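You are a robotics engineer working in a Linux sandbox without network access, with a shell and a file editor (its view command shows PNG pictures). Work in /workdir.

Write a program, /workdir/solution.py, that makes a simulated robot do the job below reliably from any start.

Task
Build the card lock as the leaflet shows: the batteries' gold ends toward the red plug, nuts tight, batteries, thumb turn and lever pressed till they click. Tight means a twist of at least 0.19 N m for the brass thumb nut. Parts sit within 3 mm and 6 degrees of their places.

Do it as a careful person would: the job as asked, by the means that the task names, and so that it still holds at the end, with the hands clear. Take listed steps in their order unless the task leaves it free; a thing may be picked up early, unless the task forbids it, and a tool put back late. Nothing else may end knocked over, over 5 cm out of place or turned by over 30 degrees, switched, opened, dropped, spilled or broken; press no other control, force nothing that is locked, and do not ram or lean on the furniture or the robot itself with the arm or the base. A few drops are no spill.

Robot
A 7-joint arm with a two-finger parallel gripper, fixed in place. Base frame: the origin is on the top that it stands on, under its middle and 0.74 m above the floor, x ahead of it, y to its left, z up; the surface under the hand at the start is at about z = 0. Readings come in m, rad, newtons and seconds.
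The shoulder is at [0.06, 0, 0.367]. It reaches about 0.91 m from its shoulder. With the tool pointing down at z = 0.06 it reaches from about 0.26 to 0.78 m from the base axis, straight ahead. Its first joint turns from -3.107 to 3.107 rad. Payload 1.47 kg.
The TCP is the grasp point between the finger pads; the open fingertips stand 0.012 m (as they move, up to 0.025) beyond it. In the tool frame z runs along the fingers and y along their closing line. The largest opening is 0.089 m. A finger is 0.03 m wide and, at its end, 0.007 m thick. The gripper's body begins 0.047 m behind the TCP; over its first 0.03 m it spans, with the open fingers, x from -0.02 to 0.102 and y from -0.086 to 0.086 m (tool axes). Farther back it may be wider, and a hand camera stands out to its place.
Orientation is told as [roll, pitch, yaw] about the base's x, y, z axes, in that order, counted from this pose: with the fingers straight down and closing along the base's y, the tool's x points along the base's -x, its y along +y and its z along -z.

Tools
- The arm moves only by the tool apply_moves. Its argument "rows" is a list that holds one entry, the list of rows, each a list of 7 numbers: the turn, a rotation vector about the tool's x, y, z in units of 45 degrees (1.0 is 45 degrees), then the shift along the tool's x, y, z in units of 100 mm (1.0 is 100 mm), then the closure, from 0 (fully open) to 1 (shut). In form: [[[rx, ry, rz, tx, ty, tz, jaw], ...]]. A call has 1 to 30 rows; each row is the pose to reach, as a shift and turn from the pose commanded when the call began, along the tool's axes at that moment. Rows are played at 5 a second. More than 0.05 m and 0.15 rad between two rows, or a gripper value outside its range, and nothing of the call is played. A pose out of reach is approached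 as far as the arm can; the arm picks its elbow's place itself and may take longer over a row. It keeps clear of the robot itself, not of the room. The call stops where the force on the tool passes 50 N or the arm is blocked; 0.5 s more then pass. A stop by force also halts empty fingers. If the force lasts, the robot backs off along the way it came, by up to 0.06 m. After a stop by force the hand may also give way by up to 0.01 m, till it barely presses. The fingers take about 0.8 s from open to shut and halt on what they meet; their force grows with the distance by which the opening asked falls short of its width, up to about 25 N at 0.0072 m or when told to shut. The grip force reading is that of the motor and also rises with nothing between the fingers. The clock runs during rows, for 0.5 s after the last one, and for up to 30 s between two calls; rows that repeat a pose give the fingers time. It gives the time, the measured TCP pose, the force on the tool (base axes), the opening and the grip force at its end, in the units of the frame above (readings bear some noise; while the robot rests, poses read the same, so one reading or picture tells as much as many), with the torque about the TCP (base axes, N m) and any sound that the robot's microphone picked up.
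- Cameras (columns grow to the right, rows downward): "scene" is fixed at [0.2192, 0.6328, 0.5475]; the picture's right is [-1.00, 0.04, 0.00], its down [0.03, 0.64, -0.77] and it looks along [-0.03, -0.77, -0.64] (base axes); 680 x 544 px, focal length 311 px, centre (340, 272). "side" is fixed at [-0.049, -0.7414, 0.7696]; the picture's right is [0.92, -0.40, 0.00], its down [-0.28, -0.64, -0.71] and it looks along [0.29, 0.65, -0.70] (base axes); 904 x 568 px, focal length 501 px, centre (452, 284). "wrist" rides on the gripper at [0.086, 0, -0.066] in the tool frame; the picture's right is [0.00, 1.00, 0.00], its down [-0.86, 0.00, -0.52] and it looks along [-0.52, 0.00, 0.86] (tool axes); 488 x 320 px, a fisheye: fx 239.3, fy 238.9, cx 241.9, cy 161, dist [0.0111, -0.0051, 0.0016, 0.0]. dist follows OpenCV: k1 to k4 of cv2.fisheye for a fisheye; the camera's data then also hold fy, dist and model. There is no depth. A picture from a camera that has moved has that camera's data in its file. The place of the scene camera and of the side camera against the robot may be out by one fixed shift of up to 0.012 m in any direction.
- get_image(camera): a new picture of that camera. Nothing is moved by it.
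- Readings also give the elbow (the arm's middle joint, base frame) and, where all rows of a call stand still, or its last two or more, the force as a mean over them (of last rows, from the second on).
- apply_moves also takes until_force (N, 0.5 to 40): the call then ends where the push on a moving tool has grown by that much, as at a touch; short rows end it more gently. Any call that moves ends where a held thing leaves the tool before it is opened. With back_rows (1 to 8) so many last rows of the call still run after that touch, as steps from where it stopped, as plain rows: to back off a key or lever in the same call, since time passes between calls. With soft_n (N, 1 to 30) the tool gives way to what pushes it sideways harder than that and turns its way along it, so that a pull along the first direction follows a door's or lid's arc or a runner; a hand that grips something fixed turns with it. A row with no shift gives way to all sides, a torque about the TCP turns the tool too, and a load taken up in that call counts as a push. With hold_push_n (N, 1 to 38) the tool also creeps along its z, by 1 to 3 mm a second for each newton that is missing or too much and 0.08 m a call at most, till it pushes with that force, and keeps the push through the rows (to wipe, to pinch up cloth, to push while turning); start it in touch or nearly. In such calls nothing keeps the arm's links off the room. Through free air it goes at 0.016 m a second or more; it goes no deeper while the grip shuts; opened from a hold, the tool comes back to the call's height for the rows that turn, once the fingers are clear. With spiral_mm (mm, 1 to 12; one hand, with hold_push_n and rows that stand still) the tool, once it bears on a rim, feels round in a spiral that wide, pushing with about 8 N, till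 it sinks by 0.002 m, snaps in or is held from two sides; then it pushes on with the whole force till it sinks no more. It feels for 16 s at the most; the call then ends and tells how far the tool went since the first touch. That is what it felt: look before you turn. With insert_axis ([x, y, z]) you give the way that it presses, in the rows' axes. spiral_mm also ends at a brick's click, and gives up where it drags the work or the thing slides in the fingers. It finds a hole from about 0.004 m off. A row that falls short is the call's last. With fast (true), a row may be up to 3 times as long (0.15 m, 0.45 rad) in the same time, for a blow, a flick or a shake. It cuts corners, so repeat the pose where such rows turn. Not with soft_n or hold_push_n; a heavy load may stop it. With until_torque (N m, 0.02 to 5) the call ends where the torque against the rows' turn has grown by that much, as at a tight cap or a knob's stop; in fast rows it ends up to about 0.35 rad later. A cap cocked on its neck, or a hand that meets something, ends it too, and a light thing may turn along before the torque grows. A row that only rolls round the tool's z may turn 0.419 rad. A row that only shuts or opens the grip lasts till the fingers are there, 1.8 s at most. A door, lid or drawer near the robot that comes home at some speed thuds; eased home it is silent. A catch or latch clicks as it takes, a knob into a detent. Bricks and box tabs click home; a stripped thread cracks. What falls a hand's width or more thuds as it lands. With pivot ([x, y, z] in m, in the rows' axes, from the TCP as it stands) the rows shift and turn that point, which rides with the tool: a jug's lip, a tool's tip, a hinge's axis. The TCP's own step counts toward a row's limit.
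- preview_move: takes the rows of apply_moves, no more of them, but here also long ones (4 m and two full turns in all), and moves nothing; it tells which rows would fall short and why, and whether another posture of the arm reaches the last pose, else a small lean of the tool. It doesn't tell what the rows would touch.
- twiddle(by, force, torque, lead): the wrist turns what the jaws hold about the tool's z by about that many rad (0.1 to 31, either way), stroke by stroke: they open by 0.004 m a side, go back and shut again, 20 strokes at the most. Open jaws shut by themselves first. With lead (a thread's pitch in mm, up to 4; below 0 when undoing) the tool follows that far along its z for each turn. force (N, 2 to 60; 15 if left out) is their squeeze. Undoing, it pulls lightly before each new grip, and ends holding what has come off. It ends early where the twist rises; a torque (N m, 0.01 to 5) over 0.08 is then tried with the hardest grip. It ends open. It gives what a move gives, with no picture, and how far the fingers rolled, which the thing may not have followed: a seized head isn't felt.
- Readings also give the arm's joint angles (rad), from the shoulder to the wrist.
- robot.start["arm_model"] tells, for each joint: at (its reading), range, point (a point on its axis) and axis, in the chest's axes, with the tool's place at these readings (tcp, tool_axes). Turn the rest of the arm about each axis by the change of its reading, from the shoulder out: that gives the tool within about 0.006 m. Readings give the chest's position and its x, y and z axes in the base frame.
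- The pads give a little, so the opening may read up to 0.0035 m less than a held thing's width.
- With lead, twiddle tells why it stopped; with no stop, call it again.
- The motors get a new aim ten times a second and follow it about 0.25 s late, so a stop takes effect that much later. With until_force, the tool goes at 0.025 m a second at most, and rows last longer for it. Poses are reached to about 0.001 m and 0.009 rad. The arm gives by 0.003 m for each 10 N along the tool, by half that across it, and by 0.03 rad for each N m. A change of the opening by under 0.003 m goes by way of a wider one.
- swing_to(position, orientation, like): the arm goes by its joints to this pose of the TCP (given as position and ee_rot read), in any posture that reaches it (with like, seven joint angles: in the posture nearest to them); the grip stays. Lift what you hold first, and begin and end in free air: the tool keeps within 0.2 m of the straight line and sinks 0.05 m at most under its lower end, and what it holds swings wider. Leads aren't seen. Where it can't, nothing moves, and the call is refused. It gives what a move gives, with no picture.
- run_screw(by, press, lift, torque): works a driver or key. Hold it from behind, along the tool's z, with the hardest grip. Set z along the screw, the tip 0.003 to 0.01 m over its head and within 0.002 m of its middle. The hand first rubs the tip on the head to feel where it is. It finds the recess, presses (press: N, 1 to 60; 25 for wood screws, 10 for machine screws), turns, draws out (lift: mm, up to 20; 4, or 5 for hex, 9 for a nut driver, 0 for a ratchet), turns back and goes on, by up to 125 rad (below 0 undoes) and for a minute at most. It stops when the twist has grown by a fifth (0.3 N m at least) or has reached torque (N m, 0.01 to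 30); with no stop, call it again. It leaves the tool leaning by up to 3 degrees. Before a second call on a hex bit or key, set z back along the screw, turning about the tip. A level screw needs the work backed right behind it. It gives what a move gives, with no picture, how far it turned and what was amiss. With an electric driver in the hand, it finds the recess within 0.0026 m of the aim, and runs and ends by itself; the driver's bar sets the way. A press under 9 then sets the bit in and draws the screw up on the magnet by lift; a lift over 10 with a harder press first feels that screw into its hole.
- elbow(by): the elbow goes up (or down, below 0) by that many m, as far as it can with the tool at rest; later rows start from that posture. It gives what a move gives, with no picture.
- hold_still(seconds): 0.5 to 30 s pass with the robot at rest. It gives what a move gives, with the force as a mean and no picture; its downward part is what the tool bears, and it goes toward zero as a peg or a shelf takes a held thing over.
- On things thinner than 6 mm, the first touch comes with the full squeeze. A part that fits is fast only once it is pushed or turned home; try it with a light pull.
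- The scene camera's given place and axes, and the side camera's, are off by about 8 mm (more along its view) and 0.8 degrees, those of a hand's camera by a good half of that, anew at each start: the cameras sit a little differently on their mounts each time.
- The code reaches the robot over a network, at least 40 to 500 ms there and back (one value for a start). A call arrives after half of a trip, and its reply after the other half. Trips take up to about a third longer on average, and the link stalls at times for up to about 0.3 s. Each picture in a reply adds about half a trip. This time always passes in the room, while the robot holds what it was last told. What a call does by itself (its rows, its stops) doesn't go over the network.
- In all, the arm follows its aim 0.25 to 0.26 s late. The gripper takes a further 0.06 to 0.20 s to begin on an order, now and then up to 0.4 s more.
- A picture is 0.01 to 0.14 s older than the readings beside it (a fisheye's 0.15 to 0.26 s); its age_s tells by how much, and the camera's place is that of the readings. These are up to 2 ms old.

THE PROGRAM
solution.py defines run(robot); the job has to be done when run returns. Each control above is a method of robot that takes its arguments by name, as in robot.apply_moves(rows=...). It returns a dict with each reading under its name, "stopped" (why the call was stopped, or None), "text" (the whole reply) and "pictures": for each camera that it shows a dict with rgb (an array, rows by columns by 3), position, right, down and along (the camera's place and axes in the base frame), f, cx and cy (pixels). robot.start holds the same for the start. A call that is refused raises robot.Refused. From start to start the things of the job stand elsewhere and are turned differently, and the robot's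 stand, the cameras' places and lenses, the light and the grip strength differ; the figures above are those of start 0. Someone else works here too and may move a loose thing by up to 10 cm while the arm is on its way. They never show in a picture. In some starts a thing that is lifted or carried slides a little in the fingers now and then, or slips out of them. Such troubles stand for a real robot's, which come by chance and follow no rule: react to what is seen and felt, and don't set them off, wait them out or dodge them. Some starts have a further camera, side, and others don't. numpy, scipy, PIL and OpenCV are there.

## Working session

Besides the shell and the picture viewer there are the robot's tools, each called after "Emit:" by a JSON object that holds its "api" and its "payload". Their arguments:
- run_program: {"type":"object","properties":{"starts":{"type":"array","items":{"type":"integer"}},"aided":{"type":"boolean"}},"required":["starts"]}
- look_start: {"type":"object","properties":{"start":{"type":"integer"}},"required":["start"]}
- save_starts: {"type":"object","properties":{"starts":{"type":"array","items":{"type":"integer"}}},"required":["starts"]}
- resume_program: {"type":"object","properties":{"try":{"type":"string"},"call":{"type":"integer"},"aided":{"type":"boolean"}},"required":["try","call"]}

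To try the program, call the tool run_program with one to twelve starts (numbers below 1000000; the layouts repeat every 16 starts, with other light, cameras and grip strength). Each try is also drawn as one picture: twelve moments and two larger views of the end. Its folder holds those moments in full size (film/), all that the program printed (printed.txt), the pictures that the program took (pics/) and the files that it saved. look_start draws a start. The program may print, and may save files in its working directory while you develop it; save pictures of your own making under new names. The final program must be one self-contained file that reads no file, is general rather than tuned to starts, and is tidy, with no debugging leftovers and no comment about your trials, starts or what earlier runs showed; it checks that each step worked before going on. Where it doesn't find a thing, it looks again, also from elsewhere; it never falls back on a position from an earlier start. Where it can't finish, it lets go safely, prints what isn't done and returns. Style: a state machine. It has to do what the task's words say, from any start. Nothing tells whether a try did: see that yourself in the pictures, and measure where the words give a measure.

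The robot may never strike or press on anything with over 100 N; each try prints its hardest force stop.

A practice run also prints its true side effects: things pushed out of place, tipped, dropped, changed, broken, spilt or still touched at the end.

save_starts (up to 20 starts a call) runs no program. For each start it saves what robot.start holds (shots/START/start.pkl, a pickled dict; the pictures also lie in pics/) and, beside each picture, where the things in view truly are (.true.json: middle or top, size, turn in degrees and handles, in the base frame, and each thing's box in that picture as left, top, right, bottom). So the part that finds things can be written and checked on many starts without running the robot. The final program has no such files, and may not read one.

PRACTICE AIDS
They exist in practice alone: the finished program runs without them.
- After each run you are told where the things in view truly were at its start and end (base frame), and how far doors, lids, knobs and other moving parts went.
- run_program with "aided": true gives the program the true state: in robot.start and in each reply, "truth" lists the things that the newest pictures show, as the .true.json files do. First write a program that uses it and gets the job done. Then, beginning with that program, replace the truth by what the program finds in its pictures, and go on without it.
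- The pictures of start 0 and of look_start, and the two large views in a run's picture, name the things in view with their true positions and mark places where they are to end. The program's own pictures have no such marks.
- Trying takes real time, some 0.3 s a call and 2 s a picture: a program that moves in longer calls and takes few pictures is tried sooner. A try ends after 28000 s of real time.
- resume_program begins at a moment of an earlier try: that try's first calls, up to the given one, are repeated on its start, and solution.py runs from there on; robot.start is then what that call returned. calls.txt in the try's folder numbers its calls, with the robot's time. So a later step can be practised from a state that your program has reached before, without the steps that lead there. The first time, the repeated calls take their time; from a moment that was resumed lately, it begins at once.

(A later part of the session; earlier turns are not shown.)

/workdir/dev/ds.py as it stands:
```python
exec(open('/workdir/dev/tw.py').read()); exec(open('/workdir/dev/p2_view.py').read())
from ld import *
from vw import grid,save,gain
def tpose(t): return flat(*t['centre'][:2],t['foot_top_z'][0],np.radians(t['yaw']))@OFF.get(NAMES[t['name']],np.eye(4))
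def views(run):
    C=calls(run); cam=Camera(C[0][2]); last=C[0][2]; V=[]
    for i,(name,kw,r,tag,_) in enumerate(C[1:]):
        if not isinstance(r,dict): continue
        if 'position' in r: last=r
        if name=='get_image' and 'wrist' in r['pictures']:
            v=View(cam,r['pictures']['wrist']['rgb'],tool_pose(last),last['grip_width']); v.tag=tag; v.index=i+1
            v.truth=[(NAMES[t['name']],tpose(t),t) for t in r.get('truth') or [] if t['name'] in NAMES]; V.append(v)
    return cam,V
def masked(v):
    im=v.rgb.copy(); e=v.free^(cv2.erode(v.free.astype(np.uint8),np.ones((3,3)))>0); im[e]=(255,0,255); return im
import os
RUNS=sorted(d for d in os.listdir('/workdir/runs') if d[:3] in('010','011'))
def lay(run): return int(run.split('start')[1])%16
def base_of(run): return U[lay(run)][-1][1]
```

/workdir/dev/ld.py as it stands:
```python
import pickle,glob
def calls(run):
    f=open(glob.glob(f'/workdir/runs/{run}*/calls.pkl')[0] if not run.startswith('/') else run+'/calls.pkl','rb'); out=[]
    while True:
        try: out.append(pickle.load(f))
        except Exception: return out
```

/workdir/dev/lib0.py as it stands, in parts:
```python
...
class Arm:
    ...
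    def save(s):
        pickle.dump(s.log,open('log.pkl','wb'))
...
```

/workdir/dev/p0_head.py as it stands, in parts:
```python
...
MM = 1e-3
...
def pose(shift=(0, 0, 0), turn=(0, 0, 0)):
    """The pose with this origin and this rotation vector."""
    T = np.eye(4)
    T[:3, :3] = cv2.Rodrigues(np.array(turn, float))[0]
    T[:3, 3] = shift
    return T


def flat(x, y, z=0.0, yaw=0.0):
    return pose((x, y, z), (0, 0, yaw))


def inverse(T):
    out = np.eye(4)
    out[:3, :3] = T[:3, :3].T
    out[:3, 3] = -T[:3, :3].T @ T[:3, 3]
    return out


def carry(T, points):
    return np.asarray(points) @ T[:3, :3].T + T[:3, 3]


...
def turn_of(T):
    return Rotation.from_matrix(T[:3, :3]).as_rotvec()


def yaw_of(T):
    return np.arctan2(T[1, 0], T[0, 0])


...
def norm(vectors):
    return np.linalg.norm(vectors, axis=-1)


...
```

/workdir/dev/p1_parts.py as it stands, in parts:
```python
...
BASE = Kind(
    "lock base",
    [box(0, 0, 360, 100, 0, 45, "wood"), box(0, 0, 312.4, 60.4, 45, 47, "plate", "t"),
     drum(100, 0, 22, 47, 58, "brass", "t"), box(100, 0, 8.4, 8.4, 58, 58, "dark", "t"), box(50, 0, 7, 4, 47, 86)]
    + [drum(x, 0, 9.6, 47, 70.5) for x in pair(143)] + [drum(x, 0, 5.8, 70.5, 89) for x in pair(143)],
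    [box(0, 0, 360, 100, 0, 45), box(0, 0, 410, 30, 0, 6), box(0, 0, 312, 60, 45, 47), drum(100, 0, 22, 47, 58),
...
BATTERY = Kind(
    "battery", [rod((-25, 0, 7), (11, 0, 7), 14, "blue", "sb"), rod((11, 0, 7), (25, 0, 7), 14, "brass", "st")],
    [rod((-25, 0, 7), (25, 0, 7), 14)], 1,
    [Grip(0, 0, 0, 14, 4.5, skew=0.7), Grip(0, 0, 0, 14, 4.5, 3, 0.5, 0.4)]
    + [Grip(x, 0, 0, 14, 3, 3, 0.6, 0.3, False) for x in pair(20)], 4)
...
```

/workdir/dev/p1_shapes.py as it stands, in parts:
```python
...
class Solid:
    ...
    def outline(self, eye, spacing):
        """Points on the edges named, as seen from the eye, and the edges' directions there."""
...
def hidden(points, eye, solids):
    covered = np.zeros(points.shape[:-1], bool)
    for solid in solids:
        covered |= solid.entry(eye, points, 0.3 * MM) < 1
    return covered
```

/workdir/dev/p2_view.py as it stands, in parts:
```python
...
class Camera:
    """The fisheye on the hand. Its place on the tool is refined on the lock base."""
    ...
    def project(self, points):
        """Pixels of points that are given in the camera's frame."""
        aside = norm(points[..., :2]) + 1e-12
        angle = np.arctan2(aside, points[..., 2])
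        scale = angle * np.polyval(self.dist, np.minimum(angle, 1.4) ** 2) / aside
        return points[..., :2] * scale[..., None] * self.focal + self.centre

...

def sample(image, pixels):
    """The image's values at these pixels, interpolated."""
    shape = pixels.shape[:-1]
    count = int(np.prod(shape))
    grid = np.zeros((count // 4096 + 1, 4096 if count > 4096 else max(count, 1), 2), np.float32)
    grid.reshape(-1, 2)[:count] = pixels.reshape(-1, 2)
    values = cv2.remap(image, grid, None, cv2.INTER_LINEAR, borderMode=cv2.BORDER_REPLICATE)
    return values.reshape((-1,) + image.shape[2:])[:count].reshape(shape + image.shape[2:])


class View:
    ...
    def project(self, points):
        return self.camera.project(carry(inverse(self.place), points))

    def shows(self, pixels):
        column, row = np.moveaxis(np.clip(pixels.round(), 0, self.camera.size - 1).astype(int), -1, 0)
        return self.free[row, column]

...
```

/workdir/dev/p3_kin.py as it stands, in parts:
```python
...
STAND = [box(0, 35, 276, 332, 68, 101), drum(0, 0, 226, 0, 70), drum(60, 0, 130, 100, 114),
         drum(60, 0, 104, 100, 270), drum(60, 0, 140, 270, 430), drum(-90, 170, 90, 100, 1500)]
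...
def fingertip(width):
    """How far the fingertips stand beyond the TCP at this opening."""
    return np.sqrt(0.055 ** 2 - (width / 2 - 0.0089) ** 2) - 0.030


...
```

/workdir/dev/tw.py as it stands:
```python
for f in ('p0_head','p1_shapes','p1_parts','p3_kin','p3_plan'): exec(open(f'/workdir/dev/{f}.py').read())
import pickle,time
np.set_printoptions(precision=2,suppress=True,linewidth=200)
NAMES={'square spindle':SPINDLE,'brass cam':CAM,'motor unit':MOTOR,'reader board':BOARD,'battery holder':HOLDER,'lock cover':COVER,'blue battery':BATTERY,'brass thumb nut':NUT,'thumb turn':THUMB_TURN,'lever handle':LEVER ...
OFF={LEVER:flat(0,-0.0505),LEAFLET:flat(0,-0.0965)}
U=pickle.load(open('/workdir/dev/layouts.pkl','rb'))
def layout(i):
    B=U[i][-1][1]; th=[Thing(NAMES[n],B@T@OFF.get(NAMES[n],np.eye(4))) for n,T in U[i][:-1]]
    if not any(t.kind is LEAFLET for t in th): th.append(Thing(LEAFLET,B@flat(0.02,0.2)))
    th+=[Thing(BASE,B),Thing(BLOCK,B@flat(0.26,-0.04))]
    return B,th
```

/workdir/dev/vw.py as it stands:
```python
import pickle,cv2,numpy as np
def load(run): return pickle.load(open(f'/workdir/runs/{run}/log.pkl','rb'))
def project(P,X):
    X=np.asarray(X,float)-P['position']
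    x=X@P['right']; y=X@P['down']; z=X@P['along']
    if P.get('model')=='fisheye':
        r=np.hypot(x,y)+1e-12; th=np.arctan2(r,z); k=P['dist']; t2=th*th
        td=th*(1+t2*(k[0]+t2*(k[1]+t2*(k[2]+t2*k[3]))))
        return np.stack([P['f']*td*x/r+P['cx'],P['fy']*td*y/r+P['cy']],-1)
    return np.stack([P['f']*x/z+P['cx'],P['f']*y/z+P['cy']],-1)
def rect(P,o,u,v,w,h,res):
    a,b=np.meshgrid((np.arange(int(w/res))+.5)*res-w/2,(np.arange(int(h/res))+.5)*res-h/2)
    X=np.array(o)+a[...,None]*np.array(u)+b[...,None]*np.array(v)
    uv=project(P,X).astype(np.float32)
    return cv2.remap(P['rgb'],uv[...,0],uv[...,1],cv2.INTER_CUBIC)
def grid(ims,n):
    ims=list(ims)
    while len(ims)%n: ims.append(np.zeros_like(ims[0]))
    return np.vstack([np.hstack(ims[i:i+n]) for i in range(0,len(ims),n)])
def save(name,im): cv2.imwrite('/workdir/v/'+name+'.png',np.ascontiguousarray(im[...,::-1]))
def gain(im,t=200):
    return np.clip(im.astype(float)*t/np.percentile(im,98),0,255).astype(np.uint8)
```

View /workdir/v/a.png

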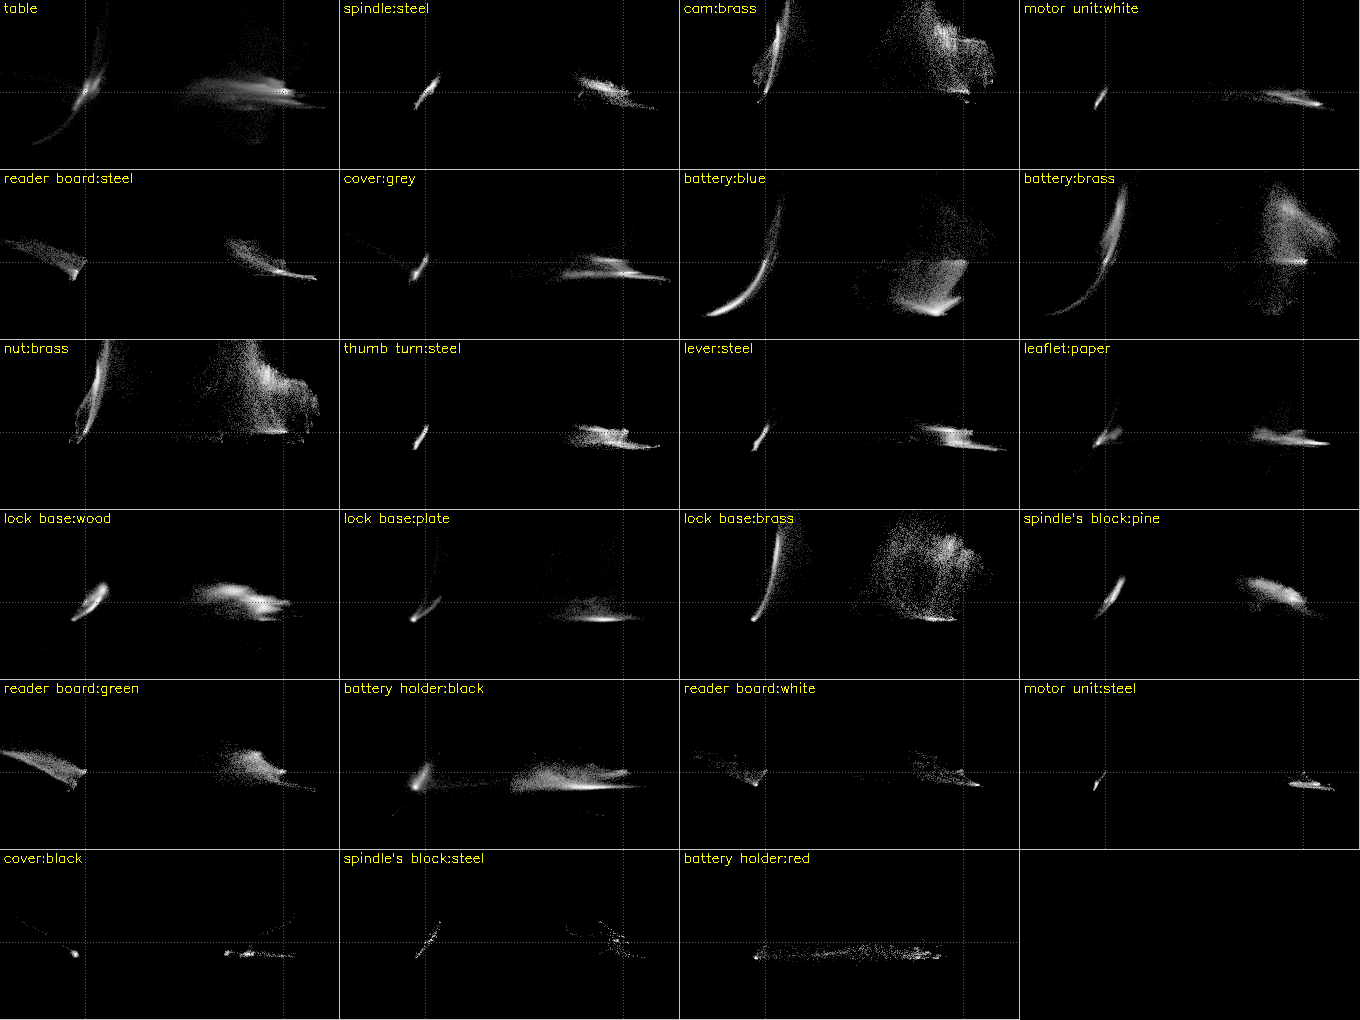

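```bash
cd /workdir/dev && cat > p2_fit.py <<'E'


# ---------------------------------------------------------------- fitting a shape to the edges in pictures

ON_TABLE = (0.01, 0.01, 0, 0, 0, 0.3)  # how far a pose may be off: three shifts and three turns in its own frame
Fit = namedtuple("Fit", "T match count spread")  # match is the share of its `count` edge points that the pictures show


def edge_offsets(view, pixels, normals, reach):
    """How far along its normal the picture's edge lies from each pixel, and how plainly it shows (0 to 1)."""
    steps = np.arange(-reach - 1, reach + 1.01, 0.5)
    grid = (pixels[:, None, None] + steps[:, None, None] * normals[:, None, None]
            + np.array([[-1], [0], [1]]) * (normals[:, None, None, ::-1] * [1, -1]))
    profile = sample(view.soft, grid, cv2.INTER_CUBIC).mean(2)
    slope = norm(profile[:, 2:] - profile[:, :-2])
    inner = slope[:, 1:-1]
    peaks = inner * (inner >= slope[:, 2:]) * (inner > slope[:, :-2]) * np.exp(-(steps[2:-2] / reach) ** 2)
    rows, best = np.arange(len(pixels)), peaks.argmax(1)
    before, top, after = (slope[rows, best + k] for k in range(3))
    between = 0.25 * ((before - after) / np.minimum(before - 2 * top + after, -1e-6)).clip(-2, 2)
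    return steps[2:-2][best] + between, np.clip(top / 0.6, 0, 1) * (peaks.max(1) > 0.1)


def seen_edges(looks, T, view, others):
    """The shape's edge points that the view shows (in the shape's frame), their pixels and the normals there."""
    eye = carry(inverse(T), view.eye)
    outlines = [solid.outline(eye, 2.5 * norm(eye - solid.T[:3, 3]) / view.camera.focal[0]) for solid in looks]
    points, ways = (np.vstack(column) for column in zip(*outlines))
    pixels = view.project(carry(T, points))
    along = view.project(carry(T, points + ways * MM)) - pixels
    keep = view.shows(pixels) & (norm(along) > 0.2) & ~hidden(points, eye, looks)
    keep &= ~hidden(carry(T, points), view.eye, others)
    return points[keep], pixels[keep], along[keep, ::-1] * [1, -1] / norm(along[keep])[:, None]


def refine(looks, T, views, slack=ON_TABLE, reaches=(4, 3, 2, 2, 1.5), others=(), mount_slack=(0,) * 6):
    """Fits the pose, and with mount_slack the camera's place on the hand too, to the edges in the views."""
    camera, slack = views[0].camera, np.r_[slack, mount_slack]
    free, moved = np.flatnonzero(slack), np.zeros(12)
    first, mount = T, camera.mount
    for reach in reaches:
        slopes, offsets, plain = [], [], []
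        for view in views:
            points, pixels, normals = seen_edges(looks, T, view, others)
            if len(points):
                nudged = [view.camera.project(carry(inverse(view.place @ pose(d[6:9], d[9:])) @ T @ pose(d[:3], d[3:6]),
                                                    points)) for d in np.eye(12)[free] * 1e-5]
                slopes.append(((np.array(nudged) - pixels) * normals).sum(-1).T * 1e5 * slack[free])
                offset, shown = edge_offsets(view, pixels, normals, reach)
                offsets.append(offset)
                plain.append(shown)
        if not slopes:
            return Fit(T, 0.0, 0, slack[:6])
        slopes, offsets, plain = np.vstack(slopes), np.concatenate(offsets), np.concatenate(plain)
        misses = offsets
        for _ in range(5):
            weights = plain / (1 + (misses / (reach / 4)) ** 2)
            covariance = np.linalg.inv((slopes.T * weights) @ slopes + np.eye(len(free)))
            step = covariance @ (slopes.T @ (weights * offsets) - moved[free] / slack[free])
            misses = offsets - slopes @ step
        moved[free] += step * slack[free]
        T, camera.mount = first @ pose(moved[:3], moved[3:6]), mount @ pose(moved[6:9], moved[9:])
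    spread = np.zeros(12)
    spread[free] = np.sqrt(covariance.diagonal()) * slack[free]
    return Fit(T, float(np.mean((abs(misses) < 0.7) * (plain > 0.25))), len(misses), spread[:6])
E
python3 - <<'E'
s=open('p2_view.py').read()
s=s.replace("def sample(image, pixels):","def sample(image, pixels, method=cv2.INTER_LINEAR):").replace("cv2.remap(image, grid, None, cv2.INTER_LINEAR,","cv2.remap(image, grid, None, method,")
open('p2_view.py','w').write(s)
s=open('ds.py').read()
s=s.replace("exec(open('/workdir/dev/p2_view.py').read())","exec(open('/workdir/dev/p2_view.py').read()); exec(open('/workdir/dev/p2_fit.py').read())")
s+='''
def overlay(v,items,z=3,crop=None,others=()):
    im=gain(cv2.resize(v.rgb,None,fx=z,fy=z,interpolation=cv2.INTER_CUBIC),235).copy(); P=[]
    for looks,T in items:
        px=seen_edges(looks,T,v,others)[1]; P.append(px)
        for u in px: cv2.circle(im,tuple(np.round((u+.5)*z-.5).astype(int)),1 if z>3 else 0,(255,0,0),-1)
    if crop:
        c=(v.project(carry(items[0][1],items[0][0][0].T[:3,3]))*z).astype(int).clip(0,[488*z,320*z]); im=np.pad(im,((crop,crop),(crop,crop),(0,0)))[c[1]+crop//2:c[1]+crop//2+crop,c[0]+crop//2:c[0]+crop//2+crop]
    return np.ascontiguousarray(im)
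def vec(T): return np.r_[T[:3,3],turn_of(T)]*1e3
'''
open('ds.py','w').write(s)
E
cat > t12.py <<'E'
exec(open('ds.py').read())
CAL={}
for run in RUNS:
    cam,V=views(run); B=base_of(run); m0=cam.mount.copy(); bv=[v for v in V if v.tag=='base']; t=time.time()
    ms=(.005,)*3+(.01,)*3
    f=refine(BASE.looks,B,bv,ON_TABLE,(8,6,4,3,2,2,1.5),STAND,ms); d=vec(inverse(m0)@cam.mount); m1=cam.mount.copy()
    per=np.array([vec(inverse(f.T)@refine(BASE.looks,f.T,[v],others=STAND).T)[[0,1,5]] for v in bv])
    CAL[run]=(cam.mount,f.T)
    print(run[4:],len(bv),'mount',d.round(1),'base',vec(inverse(B)@f.T)[[0,1,5]],round(f.match,2),f.count,'per view sd',per.std(0),round(time.time()-t,1))
pickle.dump(CAL,open('cal.pkl','wb'))
E
python3 t12.py
```

```text
start48 6 mount [-2.7 -1.6 -4.4 -1.8 -1.9 -5.5] base [ 0.05 -0.18  2.24] 0.94 817 per view sd [0.26 0.17 1.25] 0.2
start50 6 mount [ 0.5  0.3  8.2  5.  -9.5  6.1] base [ 0.01 -0.03 -1.64] 0.94 830 per view sd [0.18 0.22 1.26] 0.2
start57 6 mount [ 1.   0.1 -0.6  6.3  0.9  6.2] base [-0.06  0.04  0.12] 0.94 811 per view sd [0.13 0.17 1.82] 0.2
start62 6 mount [ -5.9  -1.4  -2.1   1.1  -0.9 -12.9] base [-0.14 -0.1   0.22] 0.83 810 per view sd [0.4  0.21 1.84] 0.2
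start49 6 mount [-5.2  4.   3.3  5.5 -2.1 -1.2] base [-0.   -0.19  1.93] 0.91 819 per view sd [0.12 0.39 1.93] 0.2
start51 6 mount [  1.3   3.2  -5.8  -2.5 -10.1   2.3] base [ 0.05 -0.04 -0.57] 0.94 799 per view sd [0.19 0.14 1.64] 0.2
start52 6 mount [ 2.6  2.7  1.8  9.3 -7.  -5.5] base [ 0.03 -0.03 -0.  ] 0.97 800 per view sd [0.09 0.13 1.65] 0.2
start53 6 mount [-1.6  2.   5.  -2.3 -5.8 -0.2] base [-0.09 -0.15  1.81] 0.96 820 per view sd [0.11 0.2  1.71] 0.2
start54 6 mount [-0.2 -1.  -1.5  5.4  4.9 -2.4] base [-0.26 -0.04  0.71] 0.92 798 per view sd [0.24 0.23 1.86] 0.2
start55 6 mount [ 1.6  2.9  4.3  3.2 -1.2  8.3] base [0.24 0.05 0.95] 0.8 800 per view sd [0.52 0.16 1.85] 0.2
start56 6 mount [  7.    3.4   0.7  13.2 -25.4 -14.9] base [-0.49  3.07  1.45] 0.38 786 per view sd [0.77 2.02 4.7 ] 0.2
start58 6 mount [ 1.7  6.2 -9.7 33.1  9.7  4.6] base [-0.16 -0.09  0.04] 0.77 790 per view sd [0.58 0.25 3.57] 0.2
start59 6 mount [  3.4   2.8   0.9 -13.5   4.7   7.9] base [-0.04 -0.06 -0.71] 0.86 813 per view sd [0.17 0.31 2.44] 0.2
start60 6 mount [ -0.6  -3.3  11.4   3.1  -3.7 -10.4] base [-0.21  0.49  1.54] 0.95 815 per view sd [0.22 0.13 1.84] 0.2
start61 6 mount [ 4.5  2.4 -7.3 18.6 -1.7  1.8] base [-1.34 -0.4   1.06] 0.38 807 per view sd [ 1.13  1.23 14.95] 0.2
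start63 6 mount [-0.7 -3.5  2.6 -3.3 -0.4  3.6] base [-0.03 -0.04 -1.26] 0.94 801 per view sd [0.16 0.14 2.18] 0.2
```

```bash
cd /workdir/dev && cat > t12.py <<'E'
exec(open('ds.py').read())
CAL={}
for run in RUNS:
    cam,V=views(run); B=base_of(run); m0=cam.mount.copy(); bv=[v for v in V if v.tag=='base']; t=time.time()
    ms=(.005,)*3+(.01,)*3; rng=np.random.default_rng(0); best=None; ml=[]
    for k in range(12):
        cam.mount=m0@pose(rng.normal(size=3)*.004*(k>0))
        f=refine(BASE.looks,B,bv,ON_TABLE,(12,10,8,6,4,3,2,2,1.5),STAND,ms); ml.append(f.match)
        if best is None or f.match>best[0].match: best=(f,cam.mount)
    f,cam.mount=best
    f=refine(BASE.looks,f.T,bv,ON_TABLE,(3,2,2,1.5),STAND,ms)
    d=vec(inverse(m0)@cam.mount); m1=cam.mount.copy()
    per=np.array([vec(inverse(f.T)@refine(BASE.looks,f.T,[v],others=STAND).T)[[0,1,5]] for v in bv])
    CAL[run]=(cam.mount,f.T)
    print(run[4:],'mount',d.round(1),'base',vec(inverse(B)@f.T)[[0,1,5]],round(f.match,2),'sd',per.std(0),(np.array(ml)*10).astype(int))
pickle.dump(CAL,open('cal.pkl','wb'))
E
python3 t12.py
```

```text
start48 mount [-2.7 -1.6 -4.4 -1.9 -1.9 -5.5] base [ 0.05 -0.18  2.25] 0.94 sd [0.26 0.17 1.24] [9 9 9 9 9 9 9 9 9 9 9 9]
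start50 mount [ 0.6  0.3  8.2  5.1 -9.7  6.1] base [ 0.   -0.03 -1.7 ] 0.94 sd [0.18 0.22 1.29] [9 9 9 9 9 9 9 9 9 9 9 9]
start57 mount [ 1.   0.2 -0.6  6.6  0.9  6.3] base [-0.06  0.05  0.06] 0.94 sd [0.13 0.17 1.85] [9 9 9 9 9 9 9 9 9 9 9 9]
start62 mount [ -5.9  -1.3  -2.1   1.2  -0.7 -13.2] base [-0.14 -0.09  0.33] 0.82 sd [0.39 0.21 1.9 ] [8 8 3 8 8 8 8 3 8 8 8 8]
start49 mount [-5.2  4.   3.3  5.7 -2.  -1.2] base [-0.   -0.2   1.95] 0.91 sd [0.12 0.39 1.94] [9 9 4 9 9 9 9 3 5 9 9 9]
start51 mount [  1.3   3.2  -5.8  -2.5 -10.5   2.3] base [ 0.06 -0.04 -0.64] 0.94 sd [0.18 0.14 1.65] [9 9 9 9 4 9 9 9 9 9 9 9]
start52 mount [ 2.7  2.8  1.7  9.5 -7.4 -5.7] base [ 0.04 -0.02 -0.01] 0.97 sd [0.08 0.14 1.68] [9 9 9 9 3 9 9 9 9 9 9 9]
start53 mount [-1.6  2.   5.  -2.3 -5.9 -0.2] base [-0.09 -0.15  1.82] 0.95 sd [0.11 0.2  1.7 ] [8 9 9 9 9 9 8 9 9 9 8 8]
start54 mount [-0.3 -1.  -1.5  5.6  5.2 -2.4] base [-0.26 -0.04  0.76] 0.92 sd [0.24 0.23 1.87] [9 9 9 9 9 9 9 9 9 9 9 9]
start55 mount [ 1.6  0.8  3.8 -8.3 -1.4  7.1] base [0.25 0.04 1.17] 0.87 sd [0.39 0.19 2.31] [7 7 7 7 3 7 7 8 7 7 7 7]
start56 mount [ 3.1  6.2  3.5 -9.4 -7.  -1.2] base [ 0.01 -0.08  1.58] 0.94 sd [0.18 0.17 2.02] [9 4 9 4 4 4 9 4 4 4 4 9]
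start58 mount [ 1.6  6.5 -9.8 34.7 10.2  5. ] base [-0.15 -0.09 -0.03] 0.77 sd [0.57 0.25 3.79] [7 7 7 7 3 7 7 7 7 7 7 7]
start59 mount [  3.3   2.7   1.  -13.9   4.7   8.1] base [-0.04 -0.06 -0.71] 0.87 sd [0.17 0.3  2.4 ] [8 8 8 3 3 4 8 8 8 3 6 8]
start60 mount [ -0.6  -3.3  11.4   3.1  -3.7 -10.6] base [-0.21  0.49  1.57] 0.95 sd [0.22 0.12 1.87] [9 9 9 9 9 9 9 9 9 9 9 9]
start61 mount [-1.  11.6 -3.  -0.2 -4.5  2.4] base [-0.29 -0.3   0.3 ] 0.97 sd [0.16 0.11 0.98] [3 3 9 3 4 3 9 4 3 3 3 3]
start63 mount [-0.7 -3.5  2.6 -3.4 -0.3  3.7] base [-0.03 -0.04 -1.23] 0.94 sd [0.16 0.14 2.15] [9 9 9 9 9 9 9 9 9 9 9 9]
```

```bash
cd /workdir/dev && cat > t13.py <<'E'
exec(open('ds.py').read())
CAL=pickle.load(open('cal.pkl','rb'))
run='011_start58'; cam,V=views(run); cam.mount,B=CAL[run]; bv=[v for v in V if v.tag=='base']; C=calls(run)
for v in bv:
    f=refine(BASE.looks,B,[v],(.005,)*3+(.02,)*3,others=STAND); print(vec(inverse(B)@f.T),f.match, C[v.index-1][2]['joint angles'],C[v.index][2]['pictures']['wrist']['age_s'])
    p=C[v.index][2]['pictures']['wrist']; P=np.eye(4); P[:3,:3]=np.array([p['right'],p['down'],p['along']]).T; P[:3,3]=p['position']; print('    ',vec(inverse(v.tool@Camera(C[0][2]).mount)@P))
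save('a',grid([overlay(v,[(BASE.looks,B)],2,others=STAND)[:500,150:850] for v in bv[:4]],2))
E
python3 t13.py
```

```text
[-0.28  0.35 -0.07  4.75 11.93 -1.75] 0.8974358974358975 [-0.784, -0.136, -0.066, 2.773, -0.016, 0.506, -2.007] 0.179
     [-0.02  0.61  0.32  0.51  1.46  0.5 ]
[-0.17  0.39 -0.22  0.76  0.43 -4.19] 0.8387096774193549 [-0.812, -0.188, 0.005, 2.829, 0.0, 0.501, 0.367] 0.199
     [ 0.99  0.31 -0.19  0.17  1.2  -0.22]
[  0.2   -0.84   0.58 -11.21  -3.65  -2.22] 0.9146341463414634 [-0.782, -0.14, -0.002, 2.779, -0.005, 0.504, 1.962] 0.18
     [ 0.   -0.25 -0.08 -0.76  0.84 -1.81]
[-0.42  0.14 -0.21  0.75 -1.9  -0.34] 0.8613138686131386 [0.169, -0.536, -0.609, 3.039, -0.529, 0.625, 2.815] 0.188
     [ 0.19 -0.26 -0.32  0.57  2.61  1.8 ]
[ 0.01 -0.34  0.78 -1.67  2.94 -3.78] 0.7342657342657343 [0.244, -0.621, -0.82, 3.03, -0.714, 0.702, -1.461] 0.182
     [-0.78  0.21  0.17  0.16  2.    0.76]
[  3.1   -0.74   3.09  -5.81 -10.     1.08] 0.9583333333333334 [0.394, -0.689, -0.902, 3.035, -0.815, 0.759, 2.246] 0.19
     [ 0.51 -0.11 -0.11  0.41 -1.28  0.19]
```

View /workdir/v/a.png

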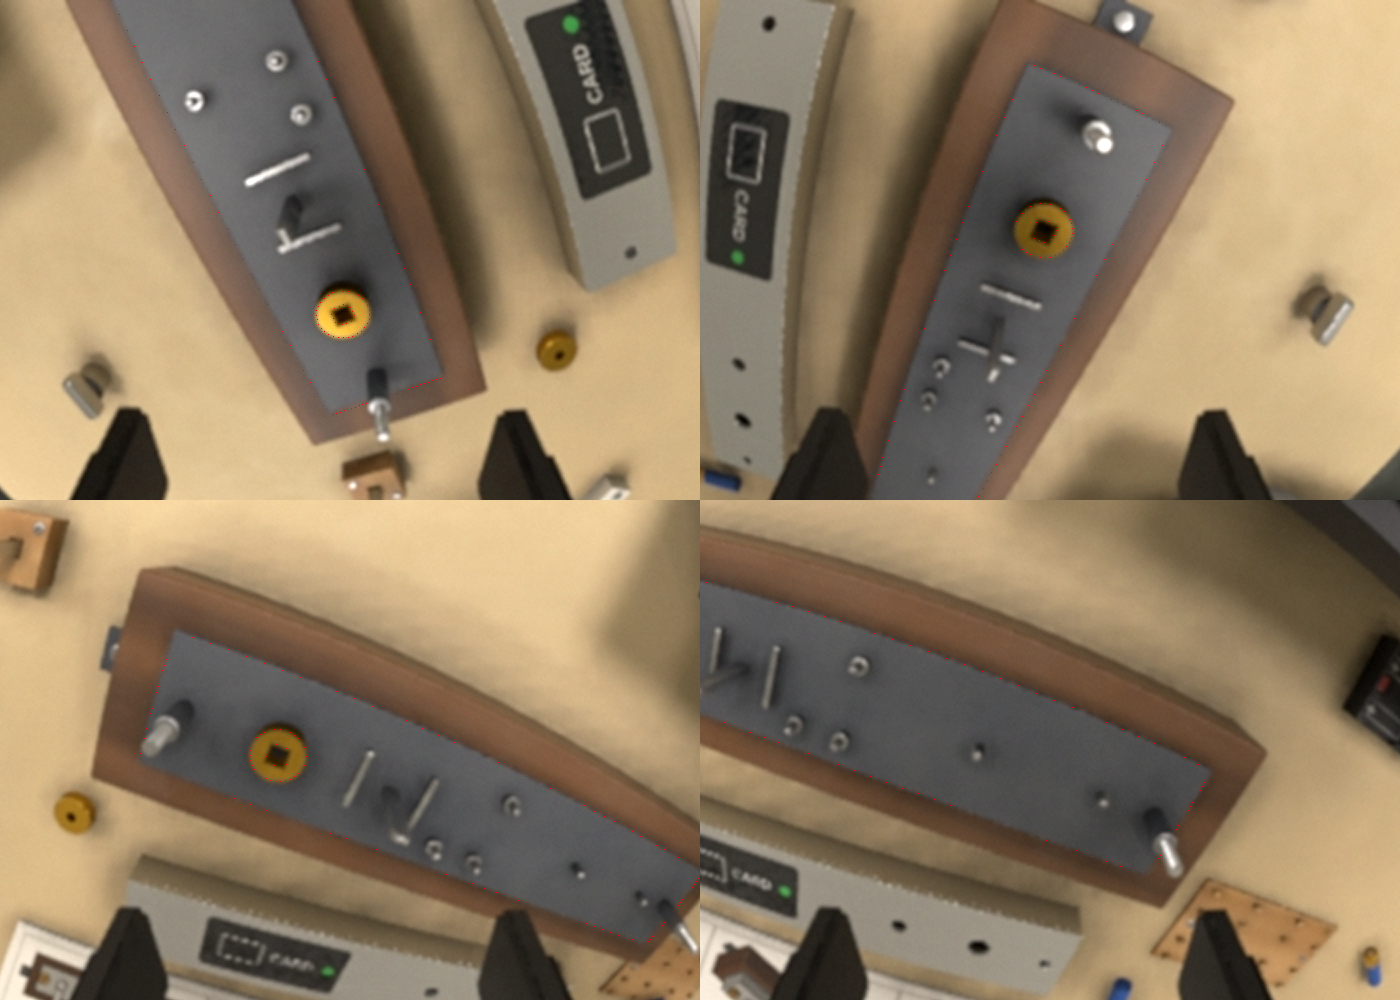

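```bash
cd /workdir/dev && cat > t14.py <<'E'
exec(open('ds.py').read())
from scipy.optimize import least_squares
CAL=pickle.load(open('cal.pkl','rb'))
for run in RUNS:
  row=[]
  for src,intr in (('tcp',0),('pic',0),('tcp',1),('pic',1)):
    cam,V=views(run); m0=cam.mount.copy(); cam.mount,B=CAL[run]; bv=[v for v in V if v.tag=='base']; C=calls(run)
    if src=='pic':
        for v in bv:
            p=C[v.index][2]['pictures']['wrist']; P=np.eye(4); P[:3,:3]=Rotation.from_matrix(np.array([p['right'],p['down'],p['along']]).T).as_matrix(); P[:3,3]=p['position']; v.tool=P@inverse(m0)
    f0,c0,d0=cam.focal.copy(),cam.centre.copy(),cam.dist.copy(); m1=cam.mount.copy(); x=np.zeros(13)
    def setx(x):
        cam.mount=m1@pose(x[:3]*1e-3,x[3:6]*1e-3); cam.focal=f0*(1+x[9]*1e-3*intr); cam.centre=c0+x[10:12]*.1*intr; cam.dist=d0+np.array([0,0,0,x[12]*1e-3*intr,0]); return B@flat(x[6]*1e-3,x[7]*1e-3,0,x[8]*1e-3)
    for it in range(3):
        T=setx(x); obs=[]
        for v in bv:
            pts,px,n=seen_edges(BASE.looks,T,v,STAND); o,w=edge_offsets(v,px,n,2.5); obs.append((v,pts,px+o[:,None]*n,n,w))
        def res(x):
            T=setx(x); return np.r_[np.concatenate([((v.project(carry(T,p))-q)*n).sum(1)*w for v,p,q,n,w in obs]),x*.01]
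        r=least_squares(res,x,loss='cauchy',f_scale=.4,max_nfev=10); x=r.x
    row.append(f'{src} {r.cost:.0f}'+(f' f{x[9]:.0f} c{x[10]*.1:.1f},{x[11]*.1:.1f} k{x[12]:.0f}' if intr else ''))
  print(run[4:],' | '.join(row),vec(inverse(m0)@cam.mount).round(1),f0,d0[3])
E
python3 t14.py
```

```text
start48 tcp 26 | pic 26 | tcp 26 f4 c3.0,0.7 k-3 | pic 27 f-1 c1.0,-0.4 k3 [-2.1 -2.5 -4.7 -1.4  1.8 -5.5] [239.3 238.9] 0.0111
start50 tcp 30 | pic 40 | tcp 28 f8 c-0.3,-2.3 k-7 | pic 36 f6 c1.3,-4.2 k0 [ 1.7 -0.3  6.7 21.5 -4.2  5.5] [239.3 238.9] 0.0111
start57 tcp 27 | pic 28 | tcp 26 f5 c1.3,0.7 k-4 | pic 28 f-0 c1.7,0.8 k-2 [ 1.7 -0.5 -0.6  1.1  6.3  6.4] [239.3 238.9] 0.0111
start62 tcp 41 | pic 38 | tcp 40 f-10 c2.0,-0.5 k7 | pic 37 f-0 c1.9,-1.8 k-2 [ -5.5  -2.5  -2.1   8.    5.7 -13. ] [239.3 238.9] 0.0111
start49 tcp 35 | pic 26 | tcp 31 f5 c1.7,-1.8 k-1 | pic 23 f5 c0.5,0.6 k-9 [-3.9  3.   2.7  2.5 -1.4  0.8] [239.3 238.9] 0.0111
start51 tcp 28 | pic 35 | tcp 27 f-2 c0.4,1.3 k-1 | pic 32 f1 c-0.4,-0.6 k-9 [  2.3   4.3  -4.7   1.  -16.5   0.5] [239.3 238.9] 0.0111
start52 tcp 25 | pic 28 | tcp 23 f1 c0.6,2.3 k-4 | pic 25 f8 c1.2,0.9 k-12 [ 3.2  1.9  0.8  3.5 -2.4 -6.5] [239.3 238.9] 0.0111
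start53 tcp 28 | pic 26 | tcp 28 f-3 c-0.4,-1.4 k3 | pic 25 f5 c1.0,-1.4 k-5 [-1.1  2.8  4.7  5.5 -5.   1.6] [239.3 238.9] 0.0111
start54 tcp 30 | pic 26 | tcp 27 f15 c3.1,0.1 k-13 | pic 24 f7 c1.8,0.0 k-8 [ 0.2 -1.3 -1.6  1.4 10.5 -1.5] [239.3 238.9] 0.0111
start55 tcp 36 | pic 40 | tcp 34 f0 c1.8,0.8 k-6 | pic 36 f-4 c0.3,-0.5 k-6 [ 1.4  0.9  5.6 -5.  -3.5  7.5] [239.3 238.9] 0.0111
start56 tcp 26 | pic 33 | tcp 25 f3 c1.0,1.2 k-3 | pic 31 f-1 c1.0,0.3 k-5 [  3.4   7.3   4.8 -10.9  -6.2   0.5] [239.3 238.9] 0.0111
start58 tcp 41 | pic 44 | tcp 37 f27 c3.3,2.1 k-17 | pic 41 f36 c1.5,-0.6 k-26 [  0.6   3.8 -16.   23.8  19.6   1.8] [239.3 238.9] 0.0111
start59 tcp 35 | pic 32 | tcp 33 f9 c-2.2,1.1 k-14 | pic 30 f-5 c-2.7,-1.5 k0 [ 3.8  3.3  1.9 -3.2 -6.5  8. ] [239.3 238.9] 0.0111
start60 tcp 29 | pic 28 | tcp 27 f7 c1.1,0.4 k-9 | pic 26 f11 c2.4,-0.8 k-11 [-1.2 -3.9  9.8  4.2  3.8 -7.4] [239.3 238.9] 0.0111
start61 tcp 26 | pic 30 | tcp 24 f1 c-2.2,-0.2 k-5 | pic 27 f8 c-1.9,-1.7 k-10 [ -1.3  10.1  -4.3   5.7 -11.7   2.1] [239.3 238.9] 0.0111
start63 tcp 30 | pic 30 | tcp 27 f9 c2.5,0.9 k-11 | pic 27 f5 c0.8,1.4 k-9 [ -0.6  -3.8   2.2 -10.9   1.8   1. ] [239.3 238.9] 0.0111
```

```bash
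cd /workdir/dev && cat > t15.py <<'E'
exec(open('ds.py').read())
CAL=pickle.load(open('cal.pkl','rb')); ms=(.005,)*3+(.01,)*3
def picplace(p):
    P=np.eye(4); P[:3,:3]=Rotation.from_matrix(np.array([p['right'],p['down'],p['along']]).T).as_matrix(); P[:3,3]=p['position']; return P
ims=[]; CAL2={}
for run in RUNS:
  row=[]
  for a in (0,1,.5):
    cam,V=views(run); m0=cam.mount.copy(); cam.mount,B=CAL[run]; C=calls(run)
    for v in V:
        D=inverse(v.tool)@picplace(C[v.index][2]['pictures']['wrist'])@inverse(m0); v.tool=v.tool@pose(D[:3,3]*a,turn_of(D)*a)
    bv=[v for v in V if v.tag in('base','first','survey')]
    f=refine(BASE.looks,B,bv,ON_TABLE,(4,3,2,2,1.5,1.5),STAND,ms)
    per=np.array([vec(inverse(f.T)@refine(BASE.looks,f.T,[v],others=STAND).T)[[0,1,5]] for v in bv if v.tag=='base'])
    row.append(f'{f.match:.2f} {np.sqrt((per**2).mean(0))}')
  CAL2[run]=(cam.mount,f.T)
  print(run[4:],' | '.join(row),vec(inverse(m0)@cam.mount).round(1))
  if len(ims)<4:
    v=V[4]; im=cv2.resize(np.clip(v.rgb**.6*11,0,255).astype(np.uint8),None,fx=5,fy=5,interpolation=cv2.INTER_CUBIC)
    for s in (-1,1):
      for x in (-16,16):
        for y in (0,7):
          for z in (0,17):
            u=cam.project(carry(inverse(cam.mount),np.array([x,s*(44.35+y),fingertip(.0887)/MM-z])*MM)); cv2.circle(im,tuple(np.round((u+.5)*5).astype(int)),2,(255,0,0),-1)
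    ims.append(np.hstack([im[950:1450,550:900],im[950:1450,1540:1890]]))
save('a',grid(ims,2)); pickle.dump(CAL2,open('cal2.pkl','wb'))
E
python3 t15.py
```

```text
start48 0.95 [0.22 0.2  1.46] | 0.94 [0.17 0.2  1.24] | 0.94 [0.16 0.19 1.35] [-2.5 -2.4 -4.6 -4.4 -1.8 -5.4]
start50 0.93 [0.19 0.27 1.71] | 0.87 [0.32 0.36 1.75] | 0.90 [0.23 0.29 1.58] [ 0.8  0.1  7.9  4.6 -7.9  5.3]
start57 0.95 [0.12 0.17 1.9 ] | 0.93 [0.25 0.15 1.84] | 0.94 [0.17 0.16 1.81] [ 1.2 -0.4 -0.8  4.4  0.6  6.2]
start62 0.84 [0.38 0.2  1.9 ] | 0.83 [0.39 0.23 2.24] | 0.83 [0.4  0.2  1.99] [ -6.   -2.1  -2.4  -0.2   0.2 -13.1]
start49 0.90 [0.13 0.41 2.65] | 0.92 [0.25 0.18 1.77] | 0.91 [0.11 0.24 2.15] [-4.7  3.8  3.1  6.7 -2.2 -0.2]
start51 0.90 [0.22 0.16 1.85] | 0.89 [1.11 0.14 1.14] | 0.90 [0.58 0.16 1.34] [ 1.   3.5 -5.6 -3.1 -8.5  1.5]
start52 0.96 [0.1  0.15 1.79] | 0.93 [0.31 0.25 2.1 ] | 0.96 [0.19 0.21 1.94] [ 2.7  2.7  1.6 10.2 -6.3 -6.2]
start53 0.95 [0.12 0.21 1.91] | 0.95 [0.09 0.22 1.6 ] | 0.95 [0.08 0.21 1.69] [-1.5  2.7  5.1  0.2 -7.1  0.1]
start54 0.92 [0.24 0.24 2.09] | 0.94 [0.16 0.24 2.5 ] | 0.93 [0.19 0.24 2.24] [ 0.  -0.8 -1.2  5.1  3.6 -2.3]
start55 0.87 [0.37 0.22 2.52] | 0.82 [0.6  0.26 2.67] | 0.86 [0.5  0.23 2.56] [ 1.   0.9  3.9 -8.1 -0.2  7.3]
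start56 0.93 [0.16 0.18 2.2 ] | 0.87 [0.48 0.22 2.35] | 0.93 [0.27 0.21 2.37] [ 3.1  6.8  3.7 -9.5 -7.8 -0.7]
start58 0.85 [0.13 0.17 2.68] | 0.84 [0.44 0.35 2.09] | 0.86 [0.22 0.26 2.33] [  3.2   0.1 -10.7   2.8   1.7  -3.2]
start59 0.87 [0.19 0.31 2.45] | 0.92 [0.13 0.13 1.84] | 0.92 [0.14 0.13 1.68] [  3.7   3.2   0.7 -10.9   4.5   8. ]
start60 0.96 [0.23 0.15 1.97] | 0.95 [0.18 0.17 1.95] | 0.96 [0.18 0.14 1.78] [-1.2 -3.5 11.3  2.7 -3.5 -9.3]
start61 0.94 [0.19 0.11 0.92] | 0.91 [0.17 0.3  1.71] | 0.94 [0.18 0.19 0.85] [-1.3 11.3 -3.3  1.1 -3.3  2.5]
start63 0.92 [0.18 0.15 2.42] | 0.92 [0.23 0.21 2.15] | 0.94 [0.18 0.13 2.18] [-0.9 -3.5  2.5 -3.2  0.3  2.2]
```

View /workdir/v/a.png

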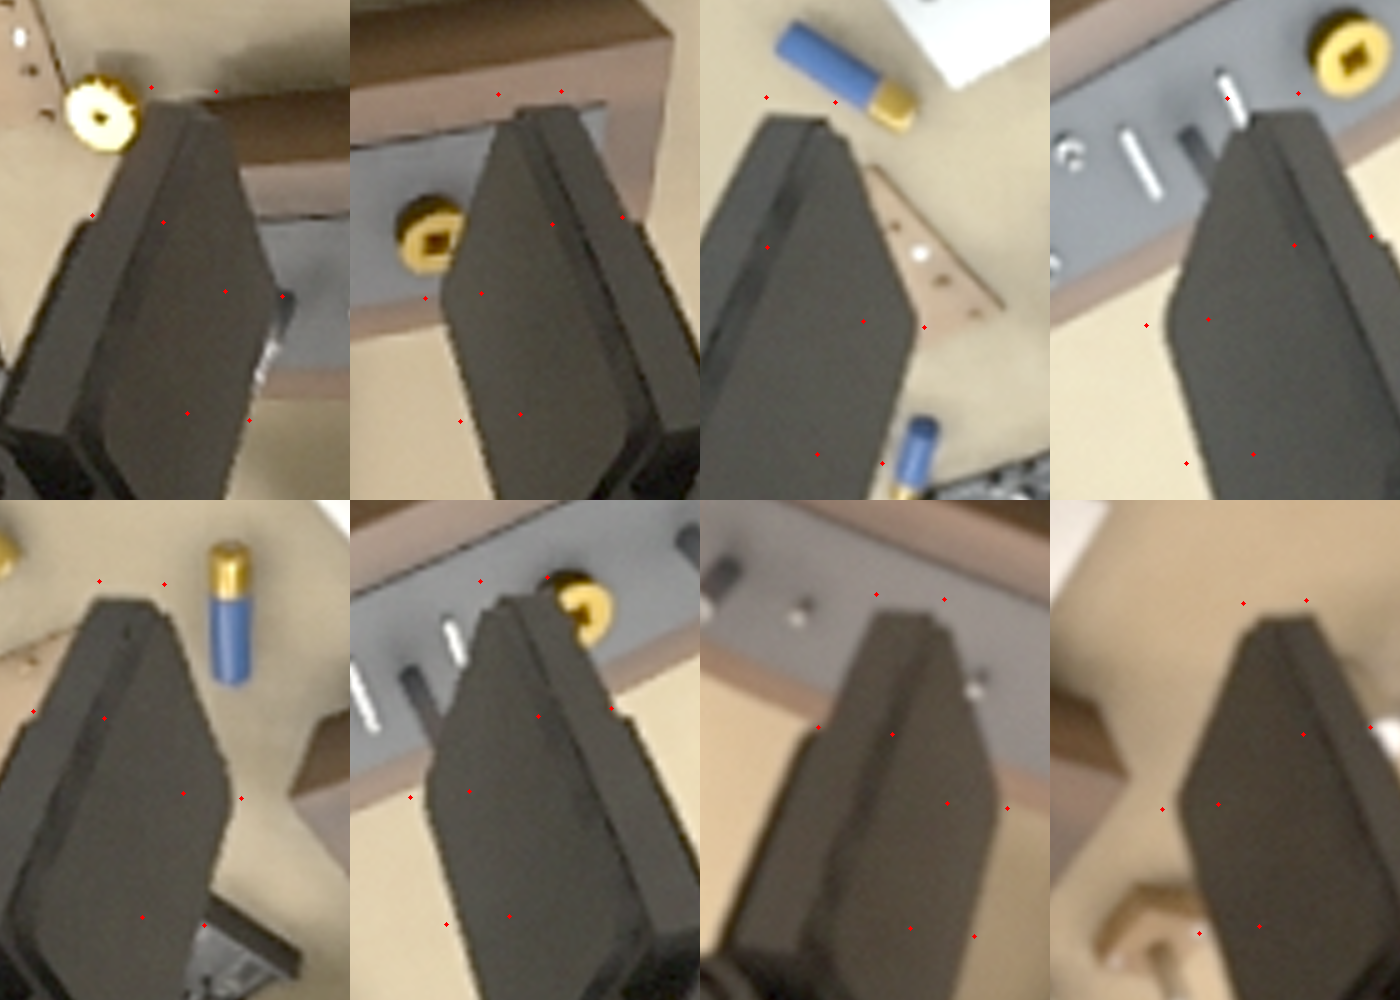

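```bash
cd /workdir/dev && cat >> ds.py <<'E'
def calviews(run):
    cam,V=views(run); cam.mount,B=pickle.load(open('/workdir/dev/cal2.pkl','rb'))[run]; return cam,V,B
def ortho(v,T,w,h,res):
    a,b=np.meshgrid((np.arange(int(w/res))+.5)*res-w/2,h/2-(np.arange(int(h/res))+.5)*res)
    return gain(sample(v.rgb,v.project(carry(T,np.dstack([a,b,a*0]))),cv2.INTER_CUBIC),225)
E
cat > t16.py <<'E'
exec(open('ds.py').read())
ims=[]
for run in RUNS:
    cam,V,B=calviews(run)
    for v in V:
        if v.tag==('pre','battery') or v.tag==('at','battery'):
            k,T,t=min([x for x in v.truth if x[0] is BATTERY],key=lambda x:norm(x[1][:2,3]-v.tool[:2,3]))
            if t['centre'][2]>0.0075: print(run,v.tag,t['centre'],t['foot_top_z'],t['size'],(inverse(B)@T)[:2,3]); ims.append(ortho(v,flat(*T[:2,3],.004,yaw_of(B)),.2,.2,.0006))
save('a',grid(ims[:8],4))
E
python3 t16.py
```

```text
011_start49 ('pre', 'battery') [0.329, 0.148, 0.011] [0.004, 0.018] [0.05, 0.014, 0.014] [-0.3   0.05]
011_start58 ('pre', 'battery') [0.399, 0.138, 0.01] [-0.002, 0.022] [0.05, 0.014, 0.014] [-0.29  0.12]
011_start59 ('pre', 'battery') [0.354, 0.499, 0.011] [0.004, 0.018] [0.05, 0.014, 0.014] [-0.35  0.08]
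```

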